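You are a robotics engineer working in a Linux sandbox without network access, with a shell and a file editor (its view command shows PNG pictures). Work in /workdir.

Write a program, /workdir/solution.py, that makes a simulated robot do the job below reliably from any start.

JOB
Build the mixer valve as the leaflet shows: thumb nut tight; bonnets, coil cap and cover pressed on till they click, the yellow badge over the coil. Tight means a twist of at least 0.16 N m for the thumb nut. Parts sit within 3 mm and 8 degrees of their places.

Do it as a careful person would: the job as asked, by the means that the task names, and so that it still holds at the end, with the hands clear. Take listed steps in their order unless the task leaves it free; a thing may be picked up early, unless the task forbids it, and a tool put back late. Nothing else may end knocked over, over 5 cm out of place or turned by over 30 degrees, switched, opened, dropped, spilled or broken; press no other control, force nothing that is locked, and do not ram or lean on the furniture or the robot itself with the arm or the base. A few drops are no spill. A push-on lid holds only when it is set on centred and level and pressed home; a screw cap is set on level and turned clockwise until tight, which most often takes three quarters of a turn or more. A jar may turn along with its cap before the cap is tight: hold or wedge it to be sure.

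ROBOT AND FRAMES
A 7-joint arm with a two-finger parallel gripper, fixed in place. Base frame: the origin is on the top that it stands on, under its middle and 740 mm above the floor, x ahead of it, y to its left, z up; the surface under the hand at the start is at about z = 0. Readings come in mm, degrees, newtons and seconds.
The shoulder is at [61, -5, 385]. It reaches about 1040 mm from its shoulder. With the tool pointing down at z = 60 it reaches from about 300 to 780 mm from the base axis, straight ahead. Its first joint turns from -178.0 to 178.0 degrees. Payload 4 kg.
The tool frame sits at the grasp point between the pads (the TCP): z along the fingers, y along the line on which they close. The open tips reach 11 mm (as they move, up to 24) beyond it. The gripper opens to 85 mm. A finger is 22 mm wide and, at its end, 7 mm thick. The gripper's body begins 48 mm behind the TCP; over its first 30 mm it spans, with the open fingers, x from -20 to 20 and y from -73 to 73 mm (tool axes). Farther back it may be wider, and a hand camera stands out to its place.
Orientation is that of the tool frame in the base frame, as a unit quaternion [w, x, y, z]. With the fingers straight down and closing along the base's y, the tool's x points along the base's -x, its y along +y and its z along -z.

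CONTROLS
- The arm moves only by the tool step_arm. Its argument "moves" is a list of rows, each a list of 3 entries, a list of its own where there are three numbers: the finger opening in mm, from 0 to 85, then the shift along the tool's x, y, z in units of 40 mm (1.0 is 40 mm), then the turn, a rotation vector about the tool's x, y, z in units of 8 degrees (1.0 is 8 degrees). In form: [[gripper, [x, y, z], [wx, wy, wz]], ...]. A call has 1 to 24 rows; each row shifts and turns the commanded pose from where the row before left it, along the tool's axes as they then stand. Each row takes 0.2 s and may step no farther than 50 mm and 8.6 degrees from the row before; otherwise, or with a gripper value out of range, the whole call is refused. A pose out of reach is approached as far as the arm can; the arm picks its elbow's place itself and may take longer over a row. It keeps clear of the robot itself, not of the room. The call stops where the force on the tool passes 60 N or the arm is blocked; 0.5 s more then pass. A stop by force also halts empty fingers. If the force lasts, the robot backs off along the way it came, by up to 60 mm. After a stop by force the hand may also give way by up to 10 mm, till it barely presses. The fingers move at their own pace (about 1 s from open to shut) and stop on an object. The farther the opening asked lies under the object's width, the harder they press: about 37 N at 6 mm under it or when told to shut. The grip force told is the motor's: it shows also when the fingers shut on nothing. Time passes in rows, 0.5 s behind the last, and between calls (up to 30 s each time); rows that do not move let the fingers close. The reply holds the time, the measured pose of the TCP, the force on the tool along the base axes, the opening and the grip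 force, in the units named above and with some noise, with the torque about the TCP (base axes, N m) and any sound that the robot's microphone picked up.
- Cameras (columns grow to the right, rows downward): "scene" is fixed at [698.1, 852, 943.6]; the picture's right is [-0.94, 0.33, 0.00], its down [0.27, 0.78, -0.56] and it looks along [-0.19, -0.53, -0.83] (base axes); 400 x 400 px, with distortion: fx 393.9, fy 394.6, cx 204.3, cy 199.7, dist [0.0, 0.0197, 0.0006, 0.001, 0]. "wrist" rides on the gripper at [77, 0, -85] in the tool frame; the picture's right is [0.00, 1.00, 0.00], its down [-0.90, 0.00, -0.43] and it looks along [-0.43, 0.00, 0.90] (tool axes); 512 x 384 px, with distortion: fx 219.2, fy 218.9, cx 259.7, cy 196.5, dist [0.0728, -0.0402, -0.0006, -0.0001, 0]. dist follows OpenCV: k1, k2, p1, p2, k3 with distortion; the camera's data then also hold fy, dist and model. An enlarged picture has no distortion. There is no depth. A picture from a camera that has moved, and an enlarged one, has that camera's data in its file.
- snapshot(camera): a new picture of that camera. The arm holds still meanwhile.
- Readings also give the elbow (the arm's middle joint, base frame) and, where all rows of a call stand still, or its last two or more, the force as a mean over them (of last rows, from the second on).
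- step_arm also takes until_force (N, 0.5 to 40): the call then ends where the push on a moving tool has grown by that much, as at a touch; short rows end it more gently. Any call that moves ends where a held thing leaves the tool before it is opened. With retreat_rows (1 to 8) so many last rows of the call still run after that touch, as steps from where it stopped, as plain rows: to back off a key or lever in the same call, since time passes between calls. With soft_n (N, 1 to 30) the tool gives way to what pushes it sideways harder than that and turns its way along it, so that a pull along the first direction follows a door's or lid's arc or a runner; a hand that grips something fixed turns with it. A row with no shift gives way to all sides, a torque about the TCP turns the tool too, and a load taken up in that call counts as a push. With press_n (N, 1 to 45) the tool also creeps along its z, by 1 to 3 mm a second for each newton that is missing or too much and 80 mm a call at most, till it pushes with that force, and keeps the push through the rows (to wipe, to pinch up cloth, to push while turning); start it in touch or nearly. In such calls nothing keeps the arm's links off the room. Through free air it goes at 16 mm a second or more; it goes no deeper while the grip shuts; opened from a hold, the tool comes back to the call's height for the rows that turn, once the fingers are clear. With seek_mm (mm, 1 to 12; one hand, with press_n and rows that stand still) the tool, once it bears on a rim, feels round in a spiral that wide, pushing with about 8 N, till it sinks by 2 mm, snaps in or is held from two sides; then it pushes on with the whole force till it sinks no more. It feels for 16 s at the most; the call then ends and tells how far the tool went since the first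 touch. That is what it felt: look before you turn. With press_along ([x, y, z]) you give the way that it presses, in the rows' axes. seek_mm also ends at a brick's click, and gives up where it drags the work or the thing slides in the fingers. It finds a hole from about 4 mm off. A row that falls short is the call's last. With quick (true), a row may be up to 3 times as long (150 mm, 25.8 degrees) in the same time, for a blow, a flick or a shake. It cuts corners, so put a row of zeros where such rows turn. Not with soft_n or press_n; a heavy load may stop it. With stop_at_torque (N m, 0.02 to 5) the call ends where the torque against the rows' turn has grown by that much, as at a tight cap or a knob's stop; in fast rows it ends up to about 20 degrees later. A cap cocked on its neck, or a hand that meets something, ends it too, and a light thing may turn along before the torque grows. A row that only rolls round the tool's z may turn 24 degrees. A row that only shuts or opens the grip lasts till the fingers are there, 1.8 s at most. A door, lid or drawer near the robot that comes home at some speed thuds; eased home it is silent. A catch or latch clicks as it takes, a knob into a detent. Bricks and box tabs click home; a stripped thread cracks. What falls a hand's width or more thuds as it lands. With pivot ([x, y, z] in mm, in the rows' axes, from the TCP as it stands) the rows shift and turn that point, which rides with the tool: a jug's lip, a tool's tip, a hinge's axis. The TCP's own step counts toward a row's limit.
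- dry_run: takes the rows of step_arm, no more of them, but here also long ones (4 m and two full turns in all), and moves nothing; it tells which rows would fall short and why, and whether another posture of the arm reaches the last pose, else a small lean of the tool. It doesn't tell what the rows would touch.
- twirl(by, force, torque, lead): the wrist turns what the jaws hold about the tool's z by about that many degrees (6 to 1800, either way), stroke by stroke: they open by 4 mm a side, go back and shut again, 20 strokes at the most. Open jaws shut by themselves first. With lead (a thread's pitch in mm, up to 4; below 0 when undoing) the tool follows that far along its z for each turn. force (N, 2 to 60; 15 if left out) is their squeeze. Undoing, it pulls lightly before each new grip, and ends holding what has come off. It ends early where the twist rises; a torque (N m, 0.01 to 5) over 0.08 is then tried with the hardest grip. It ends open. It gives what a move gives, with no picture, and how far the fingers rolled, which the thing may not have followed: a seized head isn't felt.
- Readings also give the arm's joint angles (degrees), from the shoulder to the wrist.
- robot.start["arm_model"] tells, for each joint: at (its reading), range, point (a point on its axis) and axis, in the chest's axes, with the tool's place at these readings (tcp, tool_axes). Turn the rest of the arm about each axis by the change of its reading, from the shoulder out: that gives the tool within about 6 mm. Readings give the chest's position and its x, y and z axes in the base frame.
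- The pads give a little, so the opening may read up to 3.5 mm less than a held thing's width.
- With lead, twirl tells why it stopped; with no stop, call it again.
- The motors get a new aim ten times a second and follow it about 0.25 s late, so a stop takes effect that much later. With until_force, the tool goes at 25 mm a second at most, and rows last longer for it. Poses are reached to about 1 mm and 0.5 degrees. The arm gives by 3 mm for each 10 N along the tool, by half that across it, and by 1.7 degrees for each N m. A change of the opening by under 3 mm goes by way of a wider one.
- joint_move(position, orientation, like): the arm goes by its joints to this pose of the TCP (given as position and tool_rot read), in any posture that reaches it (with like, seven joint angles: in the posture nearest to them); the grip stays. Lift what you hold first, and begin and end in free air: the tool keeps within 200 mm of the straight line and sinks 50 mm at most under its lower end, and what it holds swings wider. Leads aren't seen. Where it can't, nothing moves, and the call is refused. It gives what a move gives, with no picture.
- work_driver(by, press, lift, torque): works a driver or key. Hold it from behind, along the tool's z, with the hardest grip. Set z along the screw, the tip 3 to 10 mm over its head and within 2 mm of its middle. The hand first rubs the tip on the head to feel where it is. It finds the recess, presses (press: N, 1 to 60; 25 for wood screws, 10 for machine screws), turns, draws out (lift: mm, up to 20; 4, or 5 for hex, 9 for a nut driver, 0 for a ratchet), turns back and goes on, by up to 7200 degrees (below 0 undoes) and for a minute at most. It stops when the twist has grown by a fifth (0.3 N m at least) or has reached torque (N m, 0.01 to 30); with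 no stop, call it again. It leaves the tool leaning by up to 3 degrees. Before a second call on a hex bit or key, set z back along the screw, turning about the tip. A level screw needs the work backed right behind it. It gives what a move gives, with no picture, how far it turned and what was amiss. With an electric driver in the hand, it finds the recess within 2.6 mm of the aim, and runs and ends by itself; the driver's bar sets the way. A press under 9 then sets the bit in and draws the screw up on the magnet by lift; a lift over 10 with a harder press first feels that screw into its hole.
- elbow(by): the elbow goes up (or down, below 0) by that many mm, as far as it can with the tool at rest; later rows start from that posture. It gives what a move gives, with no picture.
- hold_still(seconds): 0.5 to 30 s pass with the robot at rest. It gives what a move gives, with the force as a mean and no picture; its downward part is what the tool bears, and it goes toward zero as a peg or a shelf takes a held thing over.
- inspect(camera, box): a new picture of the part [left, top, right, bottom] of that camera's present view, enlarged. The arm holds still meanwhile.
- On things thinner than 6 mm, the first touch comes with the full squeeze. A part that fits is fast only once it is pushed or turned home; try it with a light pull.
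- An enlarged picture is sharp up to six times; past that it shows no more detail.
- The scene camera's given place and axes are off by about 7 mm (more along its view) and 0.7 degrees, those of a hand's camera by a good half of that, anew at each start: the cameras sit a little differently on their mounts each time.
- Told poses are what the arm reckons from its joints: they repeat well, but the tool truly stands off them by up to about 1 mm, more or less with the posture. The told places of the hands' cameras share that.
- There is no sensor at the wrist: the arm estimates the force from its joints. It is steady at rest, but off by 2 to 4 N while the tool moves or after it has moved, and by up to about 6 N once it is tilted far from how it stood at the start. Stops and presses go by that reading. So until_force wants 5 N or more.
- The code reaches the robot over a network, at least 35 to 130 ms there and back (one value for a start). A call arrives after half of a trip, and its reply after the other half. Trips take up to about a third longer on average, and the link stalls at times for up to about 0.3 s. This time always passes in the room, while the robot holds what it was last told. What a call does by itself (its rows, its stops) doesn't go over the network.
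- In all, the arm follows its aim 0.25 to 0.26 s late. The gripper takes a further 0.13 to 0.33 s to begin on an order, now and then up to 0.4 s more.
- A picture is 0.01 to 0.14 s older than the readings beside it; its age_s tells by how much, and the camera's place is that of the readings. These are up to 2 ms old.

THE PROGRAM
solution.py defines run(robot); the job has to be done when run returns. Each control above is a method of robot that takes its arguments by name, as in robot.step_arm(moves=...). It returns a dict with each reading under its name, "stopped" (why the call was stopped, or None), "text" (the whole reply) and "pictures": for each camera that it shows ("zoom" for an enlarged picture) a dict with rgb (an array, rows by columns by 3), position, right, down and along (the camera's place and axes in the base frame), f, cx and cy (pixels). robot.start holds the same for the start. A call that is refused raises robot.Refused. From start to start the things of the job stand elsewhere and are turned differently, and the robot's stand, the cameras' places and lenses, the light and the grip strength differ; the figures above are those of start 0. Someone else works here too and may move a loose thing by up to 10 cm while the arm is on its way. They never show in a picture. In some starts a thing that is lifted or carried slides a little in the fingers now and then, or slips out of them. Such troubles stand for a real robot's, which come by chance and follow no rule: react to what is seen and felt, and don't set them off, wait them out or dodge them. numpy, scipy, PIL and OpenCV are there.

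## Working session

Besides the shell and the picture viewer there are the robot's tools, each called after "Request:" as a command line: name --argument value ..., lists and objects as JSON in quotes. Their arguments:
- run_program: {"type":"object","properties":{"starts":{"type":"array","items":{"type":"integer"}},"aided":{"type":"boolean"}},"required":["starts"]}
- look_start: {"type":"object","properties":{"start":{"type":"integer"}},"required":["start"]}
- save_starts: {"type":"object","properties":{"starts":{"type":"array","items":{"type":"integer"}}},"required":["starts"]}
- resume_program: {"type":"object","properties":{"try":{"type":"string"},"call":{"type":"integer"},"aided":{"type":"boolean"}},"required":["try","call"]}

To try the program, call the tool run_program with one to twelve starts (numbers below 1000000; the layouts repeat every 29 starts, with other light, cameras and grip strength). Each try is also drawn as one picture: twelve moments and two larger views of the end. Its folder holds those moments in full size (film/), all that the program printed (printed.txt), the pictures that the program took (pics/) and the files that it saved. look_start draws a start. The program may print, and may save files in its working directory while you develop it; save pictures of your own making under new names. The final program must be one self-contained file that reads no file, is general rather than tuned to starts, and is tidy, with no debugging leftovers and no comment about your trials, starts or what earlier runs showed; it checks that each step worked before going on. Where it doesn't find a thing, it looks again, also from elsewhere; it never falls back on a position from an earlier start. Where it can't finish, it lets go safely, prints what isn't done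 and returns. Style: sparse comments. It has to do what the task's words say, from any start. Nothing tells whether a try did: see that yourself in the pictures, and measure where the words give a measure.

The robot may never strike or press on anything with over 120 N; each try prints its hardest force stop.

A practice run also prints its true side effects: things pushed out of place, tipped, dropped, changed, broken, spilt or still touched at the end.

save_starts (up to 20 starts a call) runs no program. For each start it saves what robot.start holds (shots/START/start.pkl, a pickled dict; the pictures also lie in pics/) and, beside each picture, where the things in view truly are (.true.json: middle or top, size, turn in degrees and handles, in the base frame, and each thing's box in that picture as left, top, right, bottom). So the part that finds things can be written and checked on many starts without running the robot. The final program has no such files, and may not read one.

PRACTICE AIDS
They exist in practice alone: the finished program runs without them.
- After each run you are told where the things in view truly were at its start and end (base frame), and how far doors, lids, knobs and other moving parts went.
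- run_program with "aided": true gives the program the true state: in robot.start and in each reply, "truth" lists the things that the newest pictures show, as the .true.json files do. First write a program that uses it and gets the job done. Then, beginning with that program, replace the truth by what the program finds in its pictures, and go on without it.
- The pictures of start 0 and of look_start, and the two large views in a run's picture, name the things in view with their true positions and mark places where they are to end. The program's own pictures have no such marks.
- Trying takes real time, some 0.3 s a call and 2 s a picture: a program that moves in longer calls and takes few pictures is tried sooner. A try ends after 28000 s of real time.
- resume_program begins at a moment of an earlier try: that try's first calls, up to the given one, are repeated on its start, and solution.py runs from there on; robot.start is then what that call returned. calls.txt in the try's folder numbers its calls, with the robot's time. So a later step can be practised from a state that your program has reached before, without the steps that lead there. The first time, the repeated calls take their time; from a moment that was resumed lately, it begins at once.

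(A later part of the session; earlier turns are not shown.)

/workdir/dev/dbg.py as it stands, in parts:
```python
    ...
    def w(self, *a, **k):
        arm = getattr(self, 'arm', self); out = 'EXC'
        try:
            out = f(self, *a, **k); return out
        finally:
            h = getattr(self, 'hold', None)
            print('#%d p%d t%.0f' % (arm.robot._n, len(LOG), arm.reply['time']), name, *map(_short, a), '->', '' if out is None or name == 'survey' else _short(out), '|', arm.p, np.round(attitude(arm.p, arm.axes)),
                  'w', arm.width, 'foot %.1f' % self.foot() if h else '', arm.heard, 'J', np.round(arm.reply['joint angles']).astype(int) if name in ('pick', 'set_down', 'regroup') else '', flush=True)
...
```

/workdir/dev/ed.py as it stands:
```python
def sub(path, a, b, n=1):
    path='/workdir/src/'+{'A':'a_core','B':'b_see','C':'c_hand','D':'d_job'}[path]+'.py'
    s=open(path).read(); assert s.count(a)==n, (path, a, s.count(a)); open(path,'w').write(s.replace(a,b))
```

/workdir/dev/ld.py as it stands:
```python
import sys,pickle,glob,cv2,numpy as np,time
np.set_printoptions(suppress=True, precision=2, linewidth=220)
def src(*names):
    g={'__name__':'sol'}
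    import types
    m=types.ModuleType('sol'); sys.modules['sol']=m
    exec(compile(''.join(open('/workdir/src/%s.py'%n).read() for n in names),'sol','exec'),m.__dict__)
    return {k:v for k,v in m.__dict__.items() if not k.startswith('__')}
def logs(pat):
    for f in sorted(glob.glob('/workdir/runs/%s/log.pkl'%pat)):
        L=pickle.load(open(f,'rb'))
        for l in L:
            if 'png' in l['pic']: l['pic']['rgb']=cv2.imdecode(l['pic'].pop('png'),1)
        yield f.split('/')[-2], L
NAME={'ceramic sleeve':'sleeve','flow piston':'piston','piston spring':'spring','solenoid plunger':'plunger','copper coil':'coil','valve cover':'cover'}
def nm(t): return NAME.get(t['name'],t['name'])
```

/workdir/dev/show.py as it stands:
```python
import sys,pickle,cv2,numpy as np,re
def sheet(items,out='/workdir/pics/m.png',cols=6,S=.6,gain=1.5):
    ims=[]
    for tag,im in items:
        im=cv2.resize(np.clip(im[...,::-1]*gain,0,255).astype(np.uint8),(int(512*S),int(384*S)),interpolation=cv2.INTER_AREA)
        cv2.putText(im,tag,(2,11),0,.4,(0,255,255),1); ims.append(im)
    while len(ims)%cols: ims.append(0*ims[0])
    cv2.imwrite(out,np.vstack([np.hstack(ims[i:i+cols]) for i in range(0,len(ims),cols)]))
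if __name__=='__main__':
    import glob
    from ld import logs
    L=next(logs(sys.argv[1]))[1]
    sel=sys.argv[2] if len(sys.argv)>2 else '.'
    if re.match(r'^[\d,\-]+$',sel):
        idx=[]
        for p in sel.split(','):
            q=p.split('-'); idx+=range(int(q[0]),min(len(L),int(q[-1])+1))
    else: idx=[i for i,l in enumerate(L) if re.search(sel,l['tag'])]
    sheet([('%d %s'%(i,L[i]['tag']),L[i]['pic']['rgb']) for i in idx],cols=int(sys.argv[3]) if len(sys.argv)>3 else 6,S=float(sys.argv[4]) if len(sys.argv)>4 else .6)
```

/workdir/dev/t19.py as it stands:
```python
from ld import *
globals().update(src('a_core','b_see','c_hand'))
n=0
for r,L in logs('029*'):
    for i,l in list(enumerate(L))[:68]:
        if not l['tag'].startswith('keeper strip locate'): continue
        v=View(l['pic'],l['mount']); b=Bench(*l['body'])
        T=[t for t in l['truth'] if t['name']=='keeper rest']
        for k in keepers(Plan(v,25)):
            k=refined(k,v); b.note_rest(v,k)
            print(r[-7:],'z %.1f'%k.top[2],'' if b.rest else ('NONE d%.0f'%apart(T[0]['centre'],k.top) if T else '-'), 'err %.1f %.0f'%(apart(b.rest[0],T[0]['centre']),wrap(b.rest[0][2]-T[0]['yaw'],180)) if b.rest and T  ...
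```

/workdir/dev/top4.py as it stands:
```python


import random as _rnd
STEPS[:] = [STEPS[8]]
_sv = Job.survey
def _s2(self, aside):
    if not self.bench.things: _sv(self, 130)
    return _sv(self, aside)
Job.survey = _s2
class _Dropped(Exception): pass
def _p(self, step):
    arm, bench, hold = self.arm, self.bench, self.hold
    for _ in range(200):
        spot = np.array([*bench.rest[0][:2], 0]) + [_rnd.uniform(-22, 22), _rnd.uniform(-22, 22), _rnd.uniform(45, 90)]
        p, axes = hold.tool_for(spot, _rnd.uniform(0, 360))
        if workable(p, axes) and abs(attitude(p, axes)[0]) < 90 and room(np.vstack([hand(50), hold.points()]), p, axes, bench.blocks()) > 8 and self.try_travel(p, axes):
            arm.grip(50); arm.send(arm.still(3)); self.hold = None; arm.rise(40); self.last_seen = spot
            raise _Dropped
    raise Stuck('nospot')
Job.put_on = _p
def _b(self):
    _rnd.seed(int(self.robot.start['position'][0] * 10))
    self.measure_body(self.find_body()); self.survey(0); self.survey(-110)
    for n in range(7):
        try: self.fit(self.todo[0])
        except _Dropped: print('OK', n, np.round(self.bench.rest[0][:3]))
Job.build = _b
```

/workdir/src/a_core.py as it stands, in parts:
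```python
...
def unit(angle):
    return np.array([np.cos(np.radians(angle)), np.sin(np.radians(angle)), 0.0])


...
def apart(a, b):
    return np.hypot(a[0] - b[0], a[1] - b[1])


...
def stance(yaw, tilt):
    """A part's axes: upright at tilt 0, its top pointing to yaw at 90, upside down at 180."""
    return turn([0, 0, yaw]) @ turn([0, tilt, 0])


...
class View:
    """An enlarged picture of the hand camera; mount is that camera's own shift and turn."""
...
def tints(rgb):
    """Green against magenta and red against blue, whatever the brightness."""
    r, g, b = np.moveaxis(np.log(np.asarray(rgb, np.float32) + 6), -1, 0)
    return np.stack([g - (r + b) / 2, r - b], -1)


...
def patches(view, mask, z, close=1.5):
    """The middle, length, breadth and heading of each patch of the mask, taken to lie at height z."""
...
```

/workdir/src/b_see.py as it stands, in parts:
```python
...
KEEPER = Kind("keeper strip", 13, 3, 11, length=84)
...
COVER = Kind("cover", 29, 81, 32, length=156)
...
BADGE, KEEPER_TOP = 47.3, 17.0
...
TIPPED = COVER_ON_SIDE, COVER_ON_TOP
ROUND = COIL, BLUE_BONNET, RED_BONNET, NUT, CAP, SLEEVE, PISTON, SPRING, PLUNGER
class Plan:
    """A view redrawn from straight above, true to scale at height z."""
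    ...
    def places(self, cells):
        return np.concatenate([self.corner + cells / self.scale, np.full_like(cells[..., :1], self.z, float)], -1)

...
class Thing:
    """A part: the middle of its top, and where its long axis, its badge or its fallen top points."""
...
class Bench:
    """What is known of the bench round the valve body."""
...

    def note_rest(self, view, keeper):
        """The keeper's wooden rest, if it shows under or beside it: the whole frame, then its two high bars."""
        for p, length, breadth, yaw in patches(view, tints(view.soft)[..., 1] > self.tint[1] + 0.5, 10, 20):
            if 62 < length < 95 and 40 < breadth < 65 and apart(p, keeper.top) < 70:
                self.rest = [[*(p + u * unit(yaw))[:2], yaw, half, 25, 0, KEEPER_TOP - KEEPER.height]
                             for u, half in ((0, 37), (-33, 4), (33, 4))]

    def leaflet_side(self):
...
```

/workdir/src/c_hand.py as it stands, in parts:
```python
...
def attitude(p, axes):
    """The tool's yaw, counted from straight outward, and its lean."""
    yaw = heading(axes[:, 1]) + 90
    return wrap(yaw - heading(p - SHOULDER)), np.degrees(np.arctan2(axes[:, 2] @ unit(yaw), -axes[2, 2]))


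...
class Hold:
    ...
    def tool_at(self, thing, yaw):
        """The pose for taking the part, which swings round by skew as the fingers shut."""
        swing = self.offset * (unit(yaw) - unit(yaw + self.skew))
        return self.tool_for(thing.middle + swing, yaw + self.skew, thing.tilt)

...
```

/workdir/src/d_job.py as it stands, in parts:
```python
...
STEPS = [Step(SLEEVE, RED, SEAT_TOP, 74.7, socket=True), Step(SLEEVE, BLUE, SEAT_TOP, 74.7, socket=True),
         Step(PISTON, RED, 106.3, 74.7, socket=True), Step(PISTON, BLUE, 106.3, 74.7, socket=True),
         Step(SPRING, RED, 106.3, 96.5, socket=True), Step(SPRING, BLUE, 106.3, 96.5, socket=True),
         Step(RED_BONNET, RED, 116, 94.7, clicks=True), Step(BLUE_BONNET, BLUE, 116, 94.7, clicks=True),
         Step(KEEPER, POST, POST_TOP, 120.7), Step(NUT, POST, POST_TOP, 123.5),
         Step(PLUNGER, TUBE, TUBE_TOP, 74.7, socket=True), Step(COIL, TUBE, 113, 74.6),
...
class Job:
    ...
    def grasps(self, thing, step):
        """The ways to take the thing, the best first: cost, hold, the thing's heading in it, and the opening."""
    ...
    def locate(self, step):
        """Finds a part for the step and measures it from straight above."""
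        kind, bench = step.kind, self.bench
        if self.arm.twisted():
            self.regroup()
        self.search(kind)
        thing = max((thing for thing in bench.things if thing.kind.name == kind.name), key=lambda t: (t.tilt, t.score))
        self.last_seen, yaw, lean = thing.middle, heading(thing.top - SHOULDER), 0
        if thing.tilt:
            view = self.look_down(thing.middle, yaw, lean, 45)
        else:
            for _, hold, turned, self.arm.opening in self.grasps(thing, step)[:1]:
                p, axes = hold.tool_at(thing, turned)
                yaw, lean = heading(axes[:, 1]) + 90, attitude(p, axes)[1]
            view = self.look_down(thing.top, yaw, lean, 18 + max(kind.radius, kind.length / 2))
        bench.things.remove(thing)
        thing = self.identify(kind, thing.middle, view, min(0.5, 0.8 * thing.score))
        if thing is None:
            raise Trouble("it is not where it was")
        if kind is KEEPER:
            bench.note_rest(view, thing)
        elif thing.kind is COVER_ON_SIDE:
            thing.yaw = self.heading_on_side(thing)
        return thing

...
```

```bash
cd /workdir/dev; python - <<'E'
from ed import sub
sub('B','''    def note_rest(self, view, keeper):
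        """The keeper's wooden rest, if it shows under or beside it: the whole frame, then its two high bars."""
        for p, length, breadth, yaw in patches(view, tints(view.soft)[..., 1] > self.tint[1] + 0.5, 10, 20):
            if 62 < length < 95 and 40 < breadth < 65 and apart(p, keeper.top) < 70:
                self.rest = [[*(p + u * unit(yaw))[:2], yaw, half, 25, 0, KEEPER_TOP - KEEPER.height]
                             for u, half in ((0, 37), (-33, 4), (33, 4))]
''','''    def note_rest(self, view):
        """The keeper's wooden rest, if the view shows it: the whole frame, then its two high bars."""
        plan, best = Plan(view, 10, 1), 0.35
        wood = (plan.seen & (tints(plan.rgb)[..., 1] > self.tint[1] + 0.5)).astype(np.float32)
        for yaw in range(0, 180, 2):
            x, y = abs(np.tensordot(stance(yaw, 0)[:2, :2].T, np.mgrid[-55:56, -55:56], 1))
            frame = (x < 37) & (y < 25) & ((x > 29) | (abs(y - 19) < 3.5))
            gaps = (x < 44) & (y < 32) & ~frame
            score = cv2.filter2D(wood, -1, frame / frame.sum() - gaps / gaps.sum(), borderType=cv2.BORDER_CONSTANT)
            if score.max() > best:
                best, middle = score.max(), plan.places(np.array(np.unravel_index(score.argmax(), score.shape)))
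                self.rest = [[*(middle + u * unit(yaw))[:2], yaw, half, 25, 0, KEEPER_TOP - KEEPER.height]
                             for u, half in ((0, 37), (-33, 4), (33, 4))]
''')
sub('D','bench.note_rest(view, thing)','bench.note_rest(view)')
E
sed -i "s/b.note_rest(v,k)/b.note_rest(v)/; s/logs('029\*')/logs('02[69]*')/; s/r\[-7:\]/r[-2:]/; s/\[:68\]/[:74]/" t19.py; time python t19.py; cd ..; ./mk dev/dbg.py dev/top4.py
```

```text
73 z 16.2  err 1.2 -1 | 74 z 16.6  err 0.4 -1 | 75 z 17.2  err 0.7 -1 | 78 z 17.1  err 0.2 0 | 79 z 16.8  err 1.2 -1 | 80 z 16.6  err 1.5 0 | 81 z 16.6  err 1.1 0 | 82 z 16.9  err 0.7 -1 | 84 z 16.6  err 1.0 0 | 84 z 3.0 NONE d128  | 85 z 17.1  err 1.1 0 | 85 z 3.0 NONE d165  | 86 z 16.5  err 1.6 0 | 47 z 16.3  err 1.5 0 | 47 z 8.2  err 1.0 0 | 47 z 8.3  err 0.1 -1 | 47 z 3.0 NONE d115  | 47 z 8.1  err 0.6 0 | 47 z 8.1  err 1.0 0 | 47 z 8.6  err 0.7 0 | 47 z 8.2  err 0.8 0 | 47 z 8.1  err 0.7 0 | 47 z 8.1  err 1.0 0 | 47 z 8.8  err 1.1 0 | 47 z 8.4  err 0.6 0 | 47 z 7.1  err 0.7 0 | 73 z 16.8  err 0.3 1 | 73 z 16.4  err 0.9 1 | 73 z 16.7  err 1.5 1 | 73 z 8.7  err 0.5 1 | 73 z 8.5  err 0.8 1 | 73 z 8.9  err 0.9 1 | 73 z 8.8  err 1.3 1 | 73 z 8.7  err 0.6 1 | 73 z 8.7  err 1.1 1 | 73 z 8.9  err 1.7 1 | 73 z 8.3  err 1.3 -1 | 73 z 8.9  err 1.5 1 | 79 z 16.8  err 1.1 -1 | 79 z 8.5  err 0.6 1 | 79 z 3.0 NONE d86  | 79 z 3.0  err 2.5 1 | 79 z 16.6  err 1.5 -1 | 79 z 14.7 NONE d28  | 79 z 15.2 NONE d28  | 79 z 15.3 NONE d28  | 79 z 14.9 NONE d28  | 79 z 15.3 NONE d28  | 79 z 15.1 NONE d28  | 79 z 15.5 NONE d28  | 80 z 16.6  err 1.2 0 | 80 z 14.4  err 1.0 0 | 80 z 14.0  err 1.2 0 | 80 z 13.1  err 0.7 0 | 80 z 11.4  err 0.7 0 | 80 z 12.2  err 1.3 0 | 80 z 13.1  err 0.5 0 | 80 z 11.2  err 1.1 0 | 80 z 13.8  err 1.1 0 | 80 z 13.5  err 0.9 0 | 80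 z 11.8  err 1.8 0 | 80 z 11.6  err 0.7 0 | 80 z 10.7  err 0.3 0 | 
real	0m22.627s
user	0m22.547s
sys	0m0.192s
```

Request:
run_program --starts '[79,73,47,80]' --aided true

```text
start 79: the program ran to its end; ended at 382 s after 217 calls; force stops 0; side effects: none; picture: runs/030_start79/film.png
truly, at the start (base frame, mm): ceramic sleeve middle [431.0, 212.0, 16.0], turned -166.0 degrees; piston spring middle [340.0, 167.0, 10.0], turned -151.0 degrees; ceramic sleeve middle [511.0, 103.0, 16.0], turned -136.0 degrees; flow piston middle [366.0, 129.0, 11.0], turned -122.0 degrees; piston spring middle [387.0, 96.0, 10.0], turned -102.0 degrees; keeper strip middle [556.0, 303.0, 16.0], turned -129.0 degrees; solenoid plunger middle [643.0, 421.0, 19.0], turned -164.0 degrees; copper coil middle [589.0, 404.0, 14.0], turned -150.0 degrees; blue bonnet middle [321.0, 53.0, 16.0], turned -120.0 degrees; red bonnet middle [337.0, -20.0, 16.0], turned -146.0 degrees; thumb nut middle [701.0, 231.0, 8.0], turned -139.0 degrees; coil cap middle [721.0, 448.0, 8.0], turned -107.0 degrees; valve cover middle [882.0, 323.0, 41.0], turned -148.0 degrees
truly, at the end (base frame, mm): ceramic sleeve middle [431.0, 212.0, 16.0], turned -166.0 degrees; flow piston middle [564.0, 112.0, 11.0], turned -157.0 degrees; piston spring middle [340.0, 167.0, 10.0], turned -151.0 degrees; ceramic sleeve middle [511.0, 103.0, 16.0], turned -136.0 degrees; flow piston middle [366.0, 129.0, 11.0], turned -122.0 degrees; piston spring middle [387.0, 96.0, 10.0], turned -102.0 degrees; keeper strip middle [599.0, 311.0, 19.0], turned -87.0 degrees; solenoid plunger middle [643.0, 421.0, 19.0], turned -164.0 degrees; copper coil middle [589.0, 404.0, 14.0],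 turned -150.0 degrees; blue bonnet middle [321.0, 53.0, 16.0], turned -120.0 degrees; red bonnet middle [337.0, -20.0, 16.0], turned -146.0 degrees; thumb nut middle [701.0, 231.0, 8.0], turned -139.0 degrees; coil cap middle [721.0, 448.0, 8.0], turned -107.0 degrees; valve cover middle [882.0, 323.0, 41.0], turned -148.0 degrees; leaflet middle [724.0, 0.0, 133.0], turned -151.0 degrees; keeper rest middle [596.0, 323.0, 7.0], turned -129.0 degrees
OK 0 [556. 302.  52.]
keeper strip: the grip missed it
keeper strip: it seems to have moved
keeper strip: stopped in row 3: the held thing left the tool; the commanded pose is now the measured one
Stopped: no keeper strip is to be seen. Not done: keeper strip

start 73: the program ran to its end; ended at 412 s after 291 calls; force stops 0; side effects: none; picture: runs/030_start73/film.png
truly, at the start (base frame, mm): ceramic sleeve middle [458.0, 195.0, 16.0], turned -134.0 degrees; flow piston middle [434.0, 80.0, 11.0], turned -164.0 degrees; piston spring middle [449.0, -34.0, 10.0], turned -138.0 degrees; ceramic sleeve middle [514.0, 243.0, 16.0], turned -142.0 degrees; flow piston middle [549.0, 103.0, 11.0], turned -163.0 degrees; piston spring middle [486.0, 8.0, 10.0], turned -150.0 degrees; keeper strip middle [721.0, 285.0, 16.0], turned -147.0 degrees; solenoid plunger middle [571.0, 333.0, 19.0], turned -161.0 degrees; copper coil middle [713.0, 424.0, 14.0], turned -165.0 degrees; blue bonnet middle [364.0, 129.0, 16.0], turned -148.0 degrees; red bonnet middle [268.0, 48.0, 16.0], turned -169.0 degrees; thumb nut middle [613.0, 371.0, 8.0], turned -161.0 degrees; coil cap middle [624.0, 441.0, 8.0], turned -140.0 degrees; valve cover middle [825.0, 408.0, 41.0], turned -142.0 degrees; leaflet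 middle [727.0, 15.0, 133.0], turned -123.0 degrees; keeper rest middle [721.0, 285.0, 7.0], turned -147.0 degrees
truly, at the end (base frame, mm): ceramic sleeve middle [458.0, 195.0, 16.0], turned -134.0 degrees; flow piston middle [434.0, 80.0, 11.0], turned -164.0 degrees; piston spring middle [449.0, -34.0, 10.0], turned -138.0 degrees; ceramic sleeve middle [514.0, 243.0, 16.0], turned -142.0 degrees; piston spring middle [486.0, 8.0, 10.0], turned -150.0 degrees; keeper strip middle [655.0, 310.0, 8.0], turned 103.0 degrees; solenoid plunger middle [571.0, 333.0, 19.0], turned -161.0 degrees; copper coil middle [713.0, 424.0, 14.0], turned -165.0 degrees; blue bonnet middle [364.0, 129.0, 16.0], turned -148.0 degrees; red bonnet middle [268.0, 48.0, 16.0], turned -169.0 degrees; thumb nut middle [613.0, 371.0, 8.0], turned -161.0 degrees; coil cap middle [624.0, 441.0, 8.0], turned -140.0 degrees; valve cover middle [825.0, 408.0, 41.0], turned -142.0 degrees; keeper rest middle [668.0, 317.0, 7.0], turned -164.0 degrees; leaflet middle [728.0, 14.0, 133.0], turned -123.0 degrees
OK 0 [720. 284.  34.]
OK 1 [720. 285.  34.]
OK 2 [720. 284.  32.]
keeper strip: the grip missed it
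keeper strip: the grip missed it
OK 3 [699. 274.  34.]
OK 4 [698. 274.  36.]
OK 5 [709. 275.  32.]
OK 6 [670. 312.  16.]
The mixer valve is built.

start 47: the program ran to its end; ended at 432 s after 312 calls; force stops 0; side effects: none; picture: runs/030_start47/film.png
truly, at the start (base frame, mm): ceramic sleeve middle [462.0, 146.0, 16.0], turned -153.0 degrees; flow piston middle [407.0, 144.0, 11.0], turned -161.0 degrees; piston spring middle [308.0, 86.0, 10.0], turned -164.0 degrees; ceramic sleeve middle [330.0, -2.0, 16.0], turned 148.0 degrees; flow piston middle [313.0, 50.0, 11.0], turned 158.0 degrees; piston spring middle [366.0, -58.0, 10.0], turned 148.0 degrees; keeper strip middle [671.0, -47.0, 16.0], turned 150.0 degrees; solenoid plunger middle [663.0, 18.0, 19.0], turned 170.0 degrees; copper coil middle [764.0, 45.0, 14.0], turned 164.0 degrees; blue bonnet middle [247.0, 162.0, 16.0], turned 160.0 degrees; red bonnet middle [200.0, -80.0, 16.0], turned -158.0 degrees; thumb nut middle [550.0, 80.0, 8.0], turned 158.0 degrees; coil cap middle [876.0, 32.0, 8.0], turned -147.0 degrees; valve cover middle [823.0, -143.0, 41.0], turned 151.0 degrees; leaflet middle [459.0, -313.0, 133.0], turned 174.0 degrees; keeper rest middle [671.0, -47.0, 7.0], turned 150.0 degrees
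truly, at the end (base frame, mm): ceramic sleeve middle [462.0, 146.0, 16.0], turned -153.0 degrees; flow piston middle [407.0, 144.0, 11.0], turned -161.0 degrees; piston spring middle [308.0, 86.0, 10.0], turned -164.0 degrees; ceramic sleeve middle [330.0, -2.0, 16.0], turned 148.0 degrees; flow piston middle [313.0, 50.0, 11.0], turned 158.0 degrees; piston spring middle [366.0, -58.0, 10.0], turned 148.0 degrees; keeper strip middle [669.0, -68.0, 8.0], turned 41.0 degrees; solenoid plunger middle [663.0, 18.0, 19.0], turned 170.0 degrees; copper coil middle [764.0, 45.0, 14.0], turned 164.0 degrees; blue bonnet middle [247.0, 162.0, 16.0], turned 160.0 degrees; red bonnet middle [200.0, -80.0, 16.0], turned -158.0 degrees; thumb nut middle [550.0, 80.0, 8.0], turned 158.0 degrees; coil cap middle [876.0, 32.0, 8.0], turned -147.0 degrees; valve cover middle [823.0, -143.0, 41.0], turned 151.0 degrees; keeper rest middle [653.0, -63.0, 7.0], turned 129.0 degrees; leaflet middle [459.0, -313.0, 133.0], turned 174.0 degrees
OK 0 [672. -47. 150.]
OK 1 [670. -58. 132.]
keeper strip: it seems to have moved
OK 2 [665. -55. 138.]
OK 3 [666. -55. 140.]
OK 4 [665. -55. 140.]
keeper strip: the grip missed it
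OK 5 [663. -65. 130.]
keeper strip: it seems to have moved
OK 6 [654. -63. 128.]
The mixer valve is built.

start 80: the program ran to its end; ended at 390 s after 238 calls; force stops 0; side effects: none; picture: runs/030_start80/film.png
truly, at the start (base frame, mm): ceramic sleeve middle [606.0, 146.0, 16.0], turned -142.0 degrees; flow piston middle [341.0, 169.0, 11.0], turned -103.0 degrees; piston spring middle [454.0, 147.0, 10.0], turned -157.0 degrees; ceramic sleeve middle [484.0, 51.0, 16.0], turned -132.0 degrees; flow piston middle [391.0, 152.0, 11.0], turned -121.0 degrees; piston spring middle [471.0, -58.0, 10.0], turned -135.0 degrees; keeper strip middle [728.0, 318.0, 16.0], turned -150.0 degrees; solenoid plunger middle [662.0, 361.0, 19.0], turned -140.0 degrees; copper coil middle [708.0, 435.0, 14.0], turned -114.0 degrees; blue bonnet middle [285.0, 82.0, 16.0], turned -135.0 degrees; red bonnet middle [403.0, -45.0, 16.0], turned -162.0 degrees; thumb nut middle [618.0, 330.0, 8.0], turned -106.0 degrees; coil cap middle [625.0, 452.0, 8.0], turned -145.0 degrees; valve cover middle [890.0, 382.0, 41.0], turned -172.0 degrees; keeper rest middle [728.0, 318.0, 7.0], turned -150.0 degrees; leaflet middle [786.0, 19.0, 133.0], turned -121.0 degrees
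truly, at the end (base frame, mm): ceramic sleeve middle [606.0, 146.0, 16.0], turned -142.0 degrees; flow piston middle [341.0, 169.0, 11.0], turned -103.0 degrees; piston spring middle [454.0, 147.0, 10.0], turned -157.0 degrees; ceramic sleeve middle [484.0, 51.0, 16.0], turned -132.0 degrees; flow piston middle [391.0, 152.0, 11.0], turned -121.0 degrees; piston spring middle [471.0, -58.0, 10.0], turned -135.0 degrees; keeper strip middle [735.0, 278.0, 7.0], turned -62.0 degrees; solenoid plunger middle [662.0, 361.0, 19.0], turned -140.0 degrees; copper coil middle [708.0, 435.0, 14.0], turned -114.0 degrees; blue bonnet middle [285.0, 82.0, 16.0], turned -135.0 degrees; red bonnet middle [403.0, -45.0, 16.0], turned -162.0 degrees; thumb nut middle [618.0, 330.0, 8.0], turned -106.0 degrees; coil cap middle [625.0, 452.0, 8.0], turned -145.0 degrees; valve cover middle [890.0, 382.0, 41.0], turned -172.0 degrees
keeper strip: it slipped out of the fingers
OK 0 [729. 318.  30.]
keeper strip: it seems to have moved
OK 1 [731. 303.  26.]
keeper strip: it is out of reach
keeper strip: it is out of reach
keeper strip: it is out of reach
keeper strip: it is out of reach
keeper strip: it is out of reach
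keeper strip: it is out of reach
keeper strip: it is out of reach
keeper strip: it is out of reach
keeper strip: it is out of reach
keeper strip: it is out of reach
Stopped: the keeper strip could not be fitted. Not done: keeper strip
```

```bash
cd /workdir/dev; python - <<'E'
from ld import *
import show
items=[]
for pat,idx in ('030_start79',[38,42,46,50,51,52]),('030_start80',[-14,-12,-10,-3,-2,-1]):
    r,L=next(logs(pat))
    for i in idx:
        l=L[i]; T=[(t['centre'],t['tilt'],t['foot_top_z']) for t in l['truth'] if t['name']=='keeper strip']
        print(r[-2:],i,l['tag'],T); items.append(('%s %d'%(r[-2:],i),l['pic']['rgb']))
show.sheet(items,cols=6,S=.55,gain=1.2)
E
grep -E "pick|identify" ../runs/030_start79/out.txt | cut -c1-170 | head -16; grep identify ../runs/030_start80/out.txt | tail -1 | cut -c1-170
```

```text
79 38 keeper strip locate<fit [([567.0, 302.0, 13.0], 9, [6.0, 21.0])]
79 42 keeper strip pick<fit [([600.0, 305.0, 12.0], 18, [3.0, 21.0])]
79 46 keeper strip search<locate [([599.0, 311.0, 19.0], 90, [6.0, 32.0])]
79 50 keeper strip survey<_s2 [([599.0, 311.0, 19.0], 90, [6.0, 32.0])]
79 51 keeper strip survey<_s2 [([599.0, 311.0, 19.0], 90, [6.0, 32.0])]
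79 52 keeper strip survey<_s2 [([599.0, 311.0, 19.0], 90, [6.0, 32.0])]
80 -14 keeper strip locate<fit [([527.0, 348.0, 2.0], 0, [0.0, 3.0])]
80 -12 keeper strip pick<fit [([526.0, 347.0, 28.0], 0, [26.0, 30.0])]
80 -10 keeper strip locate<fit [([735.0, 278.0, 7.0], 7, [0.0, 14.0])]
80 -3 keeper strip locate<fit [([735.0, 278.0, 7.0], 7, [0.0, 14.0])]
80 -2 keeper strip locate<fit [([735.0, 278.0, 7.0], 7, [0.0, 14.0])]
80 -1 keeper strip locate<fit [([735.0, 278.0, 7.0], 7, [0.0, 14.0])]
#74 p35 t127 identify keeper strip [556.  302.3  15.5]  0.5 -> <keeper strip [556.2 301.9  15.1] yaw -129 tilt 0 s 0.99> | [510.3 245.7 118.8] [22.  3.] w 41.9   J 
#83 p37 t137 pick <keeper strip [556.2 301.9  15.1] yaw -129 tilt 0 s 0.99> keeper strip ->  | [566.1 313.8  59.4] [ 19. -20.] w 26.1 foot 41.0  J [35 77  3 38  3 84 16]
#94 p39 t156 identify keeper strip [566.8 300.9  15.5]  0.5 -> <keeper strip [567.2 300.3  12.6] yaw 98 tilt 0 s 1.00> | [565.9 306.4  91.7] [68. 45.] w 42.2   J 
#102 p40 t166 pick <keeper strip [567.2 300.3  12.6] yaw 98 tilt 0 s 1.00> keeper strip -> EXC | [568.5 300.7  39.9] [67. -0.] w 0.0   J [32 63  3 74 -4 43 70]
#110 p42 t184 identify keeper strip [600.5 303.8  15.5]  0.5 -> <keeper strip [600.3 304.1   9. ] yaw 98 tilt 0 s 1.00> | [604.9 279.   94.8] [73. 30.] w 42.2   J 
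#114 p43 t189 pick <keeper strip [600.3 304.1   9. ] yaw 98 tilt 0 s 1.00> keeper strip -> EXC | [597.4 318.7  67.8] [ 68. -20.] w 35.6   J [47 72 23 49 -5 70 63]
#122 p45 t205 identify keeper strip [600.7 303.9  15.5]  0.5 -> <keeper strip [600.6 304.3   8.5] yaw 99 tilt 0 s 1.00> | [604.9 279.3  94.9] [73. 30.] w 41.6   J 
#130 p46 t216 pick <keeper strip [600.6 304.3   8.5] yaw 99 tilt 0 s 1.00> keeper strip ->  | [598.1 319.7  57.9] [ 68. -20.] w 25.7 foot 35.9  J [ 50  75  33  48 -15  71
#140 p48 t231 identify keeper strip [702.1 229.9  15. ]  0.5 ->  | [637.5 207.4 161.4] [0. 6.] w 85.1   J 
#209 p81 t367 identify keeper strip [580.9 128.8   8. ]  0.5 ->  | [515.1 112.2 155.2] [-0.  6.] w 85.1   J 
#215 p83 t378 identify keeper strip [702.2 230.6  15. ]  0.4 ->  | [638.7 207.4 162.6] [0. 6.] w 85.1   J 
#231 p61 t378 identify keeper strip [734.6 279.1   5.1]  0.5 -> <keeper strip [734.6 278.9   5.8] yaw 118 tilt 0 s 1.00> | [666.2 249.8 108.1] [-0.  2.] w 85.2   J 
```

View /workdir/pics/m.png

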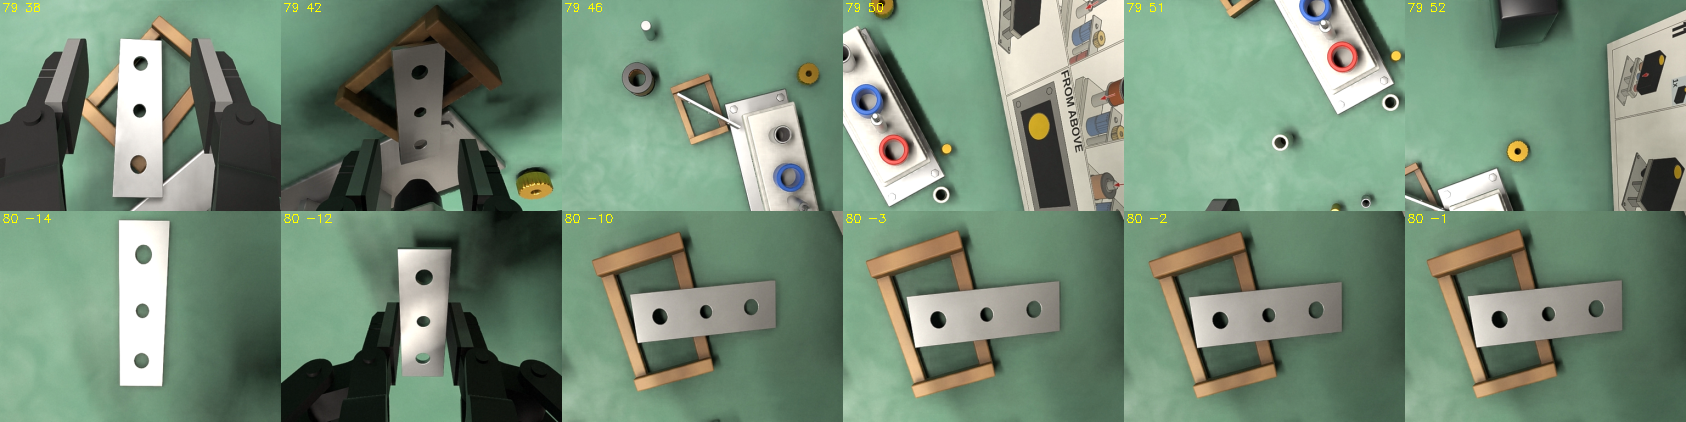

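```bash
cd /workdir/dev; python - <<'E'
from ed import sub
sub('C','''    offsets = (0, -7, 7, -20, 20, -30, 30) if kind is KEEPER else (0, -20, 20, -40, 40, -55, 55) if kind.length else [0]
    shifts = product(offsets, (0, 12, -12, 22, -22) if kind is COVER else [0])
    for flip, (offset, skew), lean in product((0, 180)[:1 + bool(kind.length)], shifts,
                                              (0, 10, -10, 20, -20, 30, -30, 40, 50)):
''','''    shifts = {KEEPER: ((0, 180), (0, -7, 7, -20, 20, -30, 30), (0, 20, -20)),
              COVER: ((0, 180), (0, -20, 20, -40, 40, -55, 55), (0, 12, -12, 22, -22))}.get(kind, ([0], [0], [0]))
    if kind in TIPPED:
        shifts = (0, 180), (0, -20, 20, -40, 40, -55, 55), [0]
    for flip, offset, skew, lean in product(*shifts, (0, 10, -10, 20, -20, 30, -30, 40, 50)):
''')
sub('C','''    shifts = {KEEPER: ((0, 180), (0, -7, 7, -20, 20, -30, 30), (0, 20, -20)),
              COVER: ((0, 180), (0, -20, 20, -40, 40, -55, 55), (0, 12, -12, 22, -22))}.get(kind, ([0], [0], [0]))
    if kind in TIPPED:
        shifts = (0, 180), (0, -20, 20, -40, 40, -55, 55), [0]
    for flip, offset, skew, lean in product(*shifts, (0, 10, -10, 20, -20, 30, -30, 40, 50)):
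''','''    offsets = (0, -7, 7, -20, 20, -30, 30) if kind is KEEPER else (0, -20, 20, -40, 40, -55, 55) if kind.length else [0]
    skews = {KEEPER: (0, 20, -20), COVER: (0, 12, -12, 22, -22)}.get(kind, [0])
    for flip, offset, skew, lean in product((0, 180)[:1 + bool(kind.length)], offsets, skews,
                                            (0, 10, -10, 20, -20, 30, -30, 40, 50)):
''')
sub('C','''        if depth >= min(0.5 * kind.depth, kind.height - 2):''','''        if depth >= (-3 if kind is KEEPER else 0.5 * kind.depth):''')
E
cat > t20.py <<'E'
from ld import *
import time
globals().update(src('a_core','b_see','c_hand','d_job'))
r,L=next(logs('030_start80')); l=L[-1]
j=Job.__new__(Job); j.failed_grips=[]; j.bench=b=Bench(*l['body']); b.leaflet=[list(x) for x in l['blocks'] if x[3]==214]
b.note_rest(View(l['pic'],l['mount']))
def show(t,step):
    t0=time.time(); w=j.grasps(t,step)
    print(t.top,len(w),'%.1fs'%(time.time()-t0),[(round(c,1),h.offset,h.skew,round(attitude(*h.tool_at(t,y))[1]),o) for c,h,y,o in w[:3]])
show(Thing(KEEPER,np.array([734.6,278.9,7.3]),118),STEPS[8])
b.rest=[]
show(Thing(KEEPER,np.array([760,300,3.]),22),STEPS[8])
show(Thing(KEEPER,np.array([610,347,3.]),30),STEPS[8])
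show(Thing(KEEPER,np.array([728,318,17.]),30),STEPS[8])
show(Thing(KEEPER,np.array([689,206,17.]),61),STEPS[8])
for k in ROUND: print(k.name,min(0.5*k.depth,k.height-2)==0.5*k.depth,end='; ')
E
python t20.py; cd ..; ./mk dev/dbg.py dev/top4.py
```

```text
[734.6 278.9   7.3] 198 0.2s [(np.float64(21.4), -30, 20, 10, 42), (np.float64(22.3), -30, 20, -10, 42), (np.float64(22.9), -30, 20, 20, 42)]
[760. 300.   3.] 72 0.1s [(np.float64(1.0), 0, 0, 10, 42), (np.float64(1.5), 7, 0, 10, 42), (np.float64(1.5), -7, 0, 10, 42)]
[610. 347.   3.] 156 0.1s [(np.float64(0.1), 0, 0, 0, 42), (np.float64(0.5), 7, 0, 0, 42), (np.float64(1.0), 0, 0, -10, 42)]
[728. 318.  17.] 222 0.2s [(np.float64(1.1), 0, 0, 10, 42), (np.float64(1.5), 7, 0, 10, 42), (np.float64(1.5), -7, 0, 10, 42)]
[689. 206.  17.] 366 0.2s [(np.float64(22.4), -7, 20, 30, 42), (np.float64(22.4), 0, 20, 40, 42), (np.float64(22.8), -20, 20, 30, 42)]
coil True; blue bonnet True; red bonnet True; thumb nut True; coil cap True; sleeve True; piston True; spring True; plunger True; 
```

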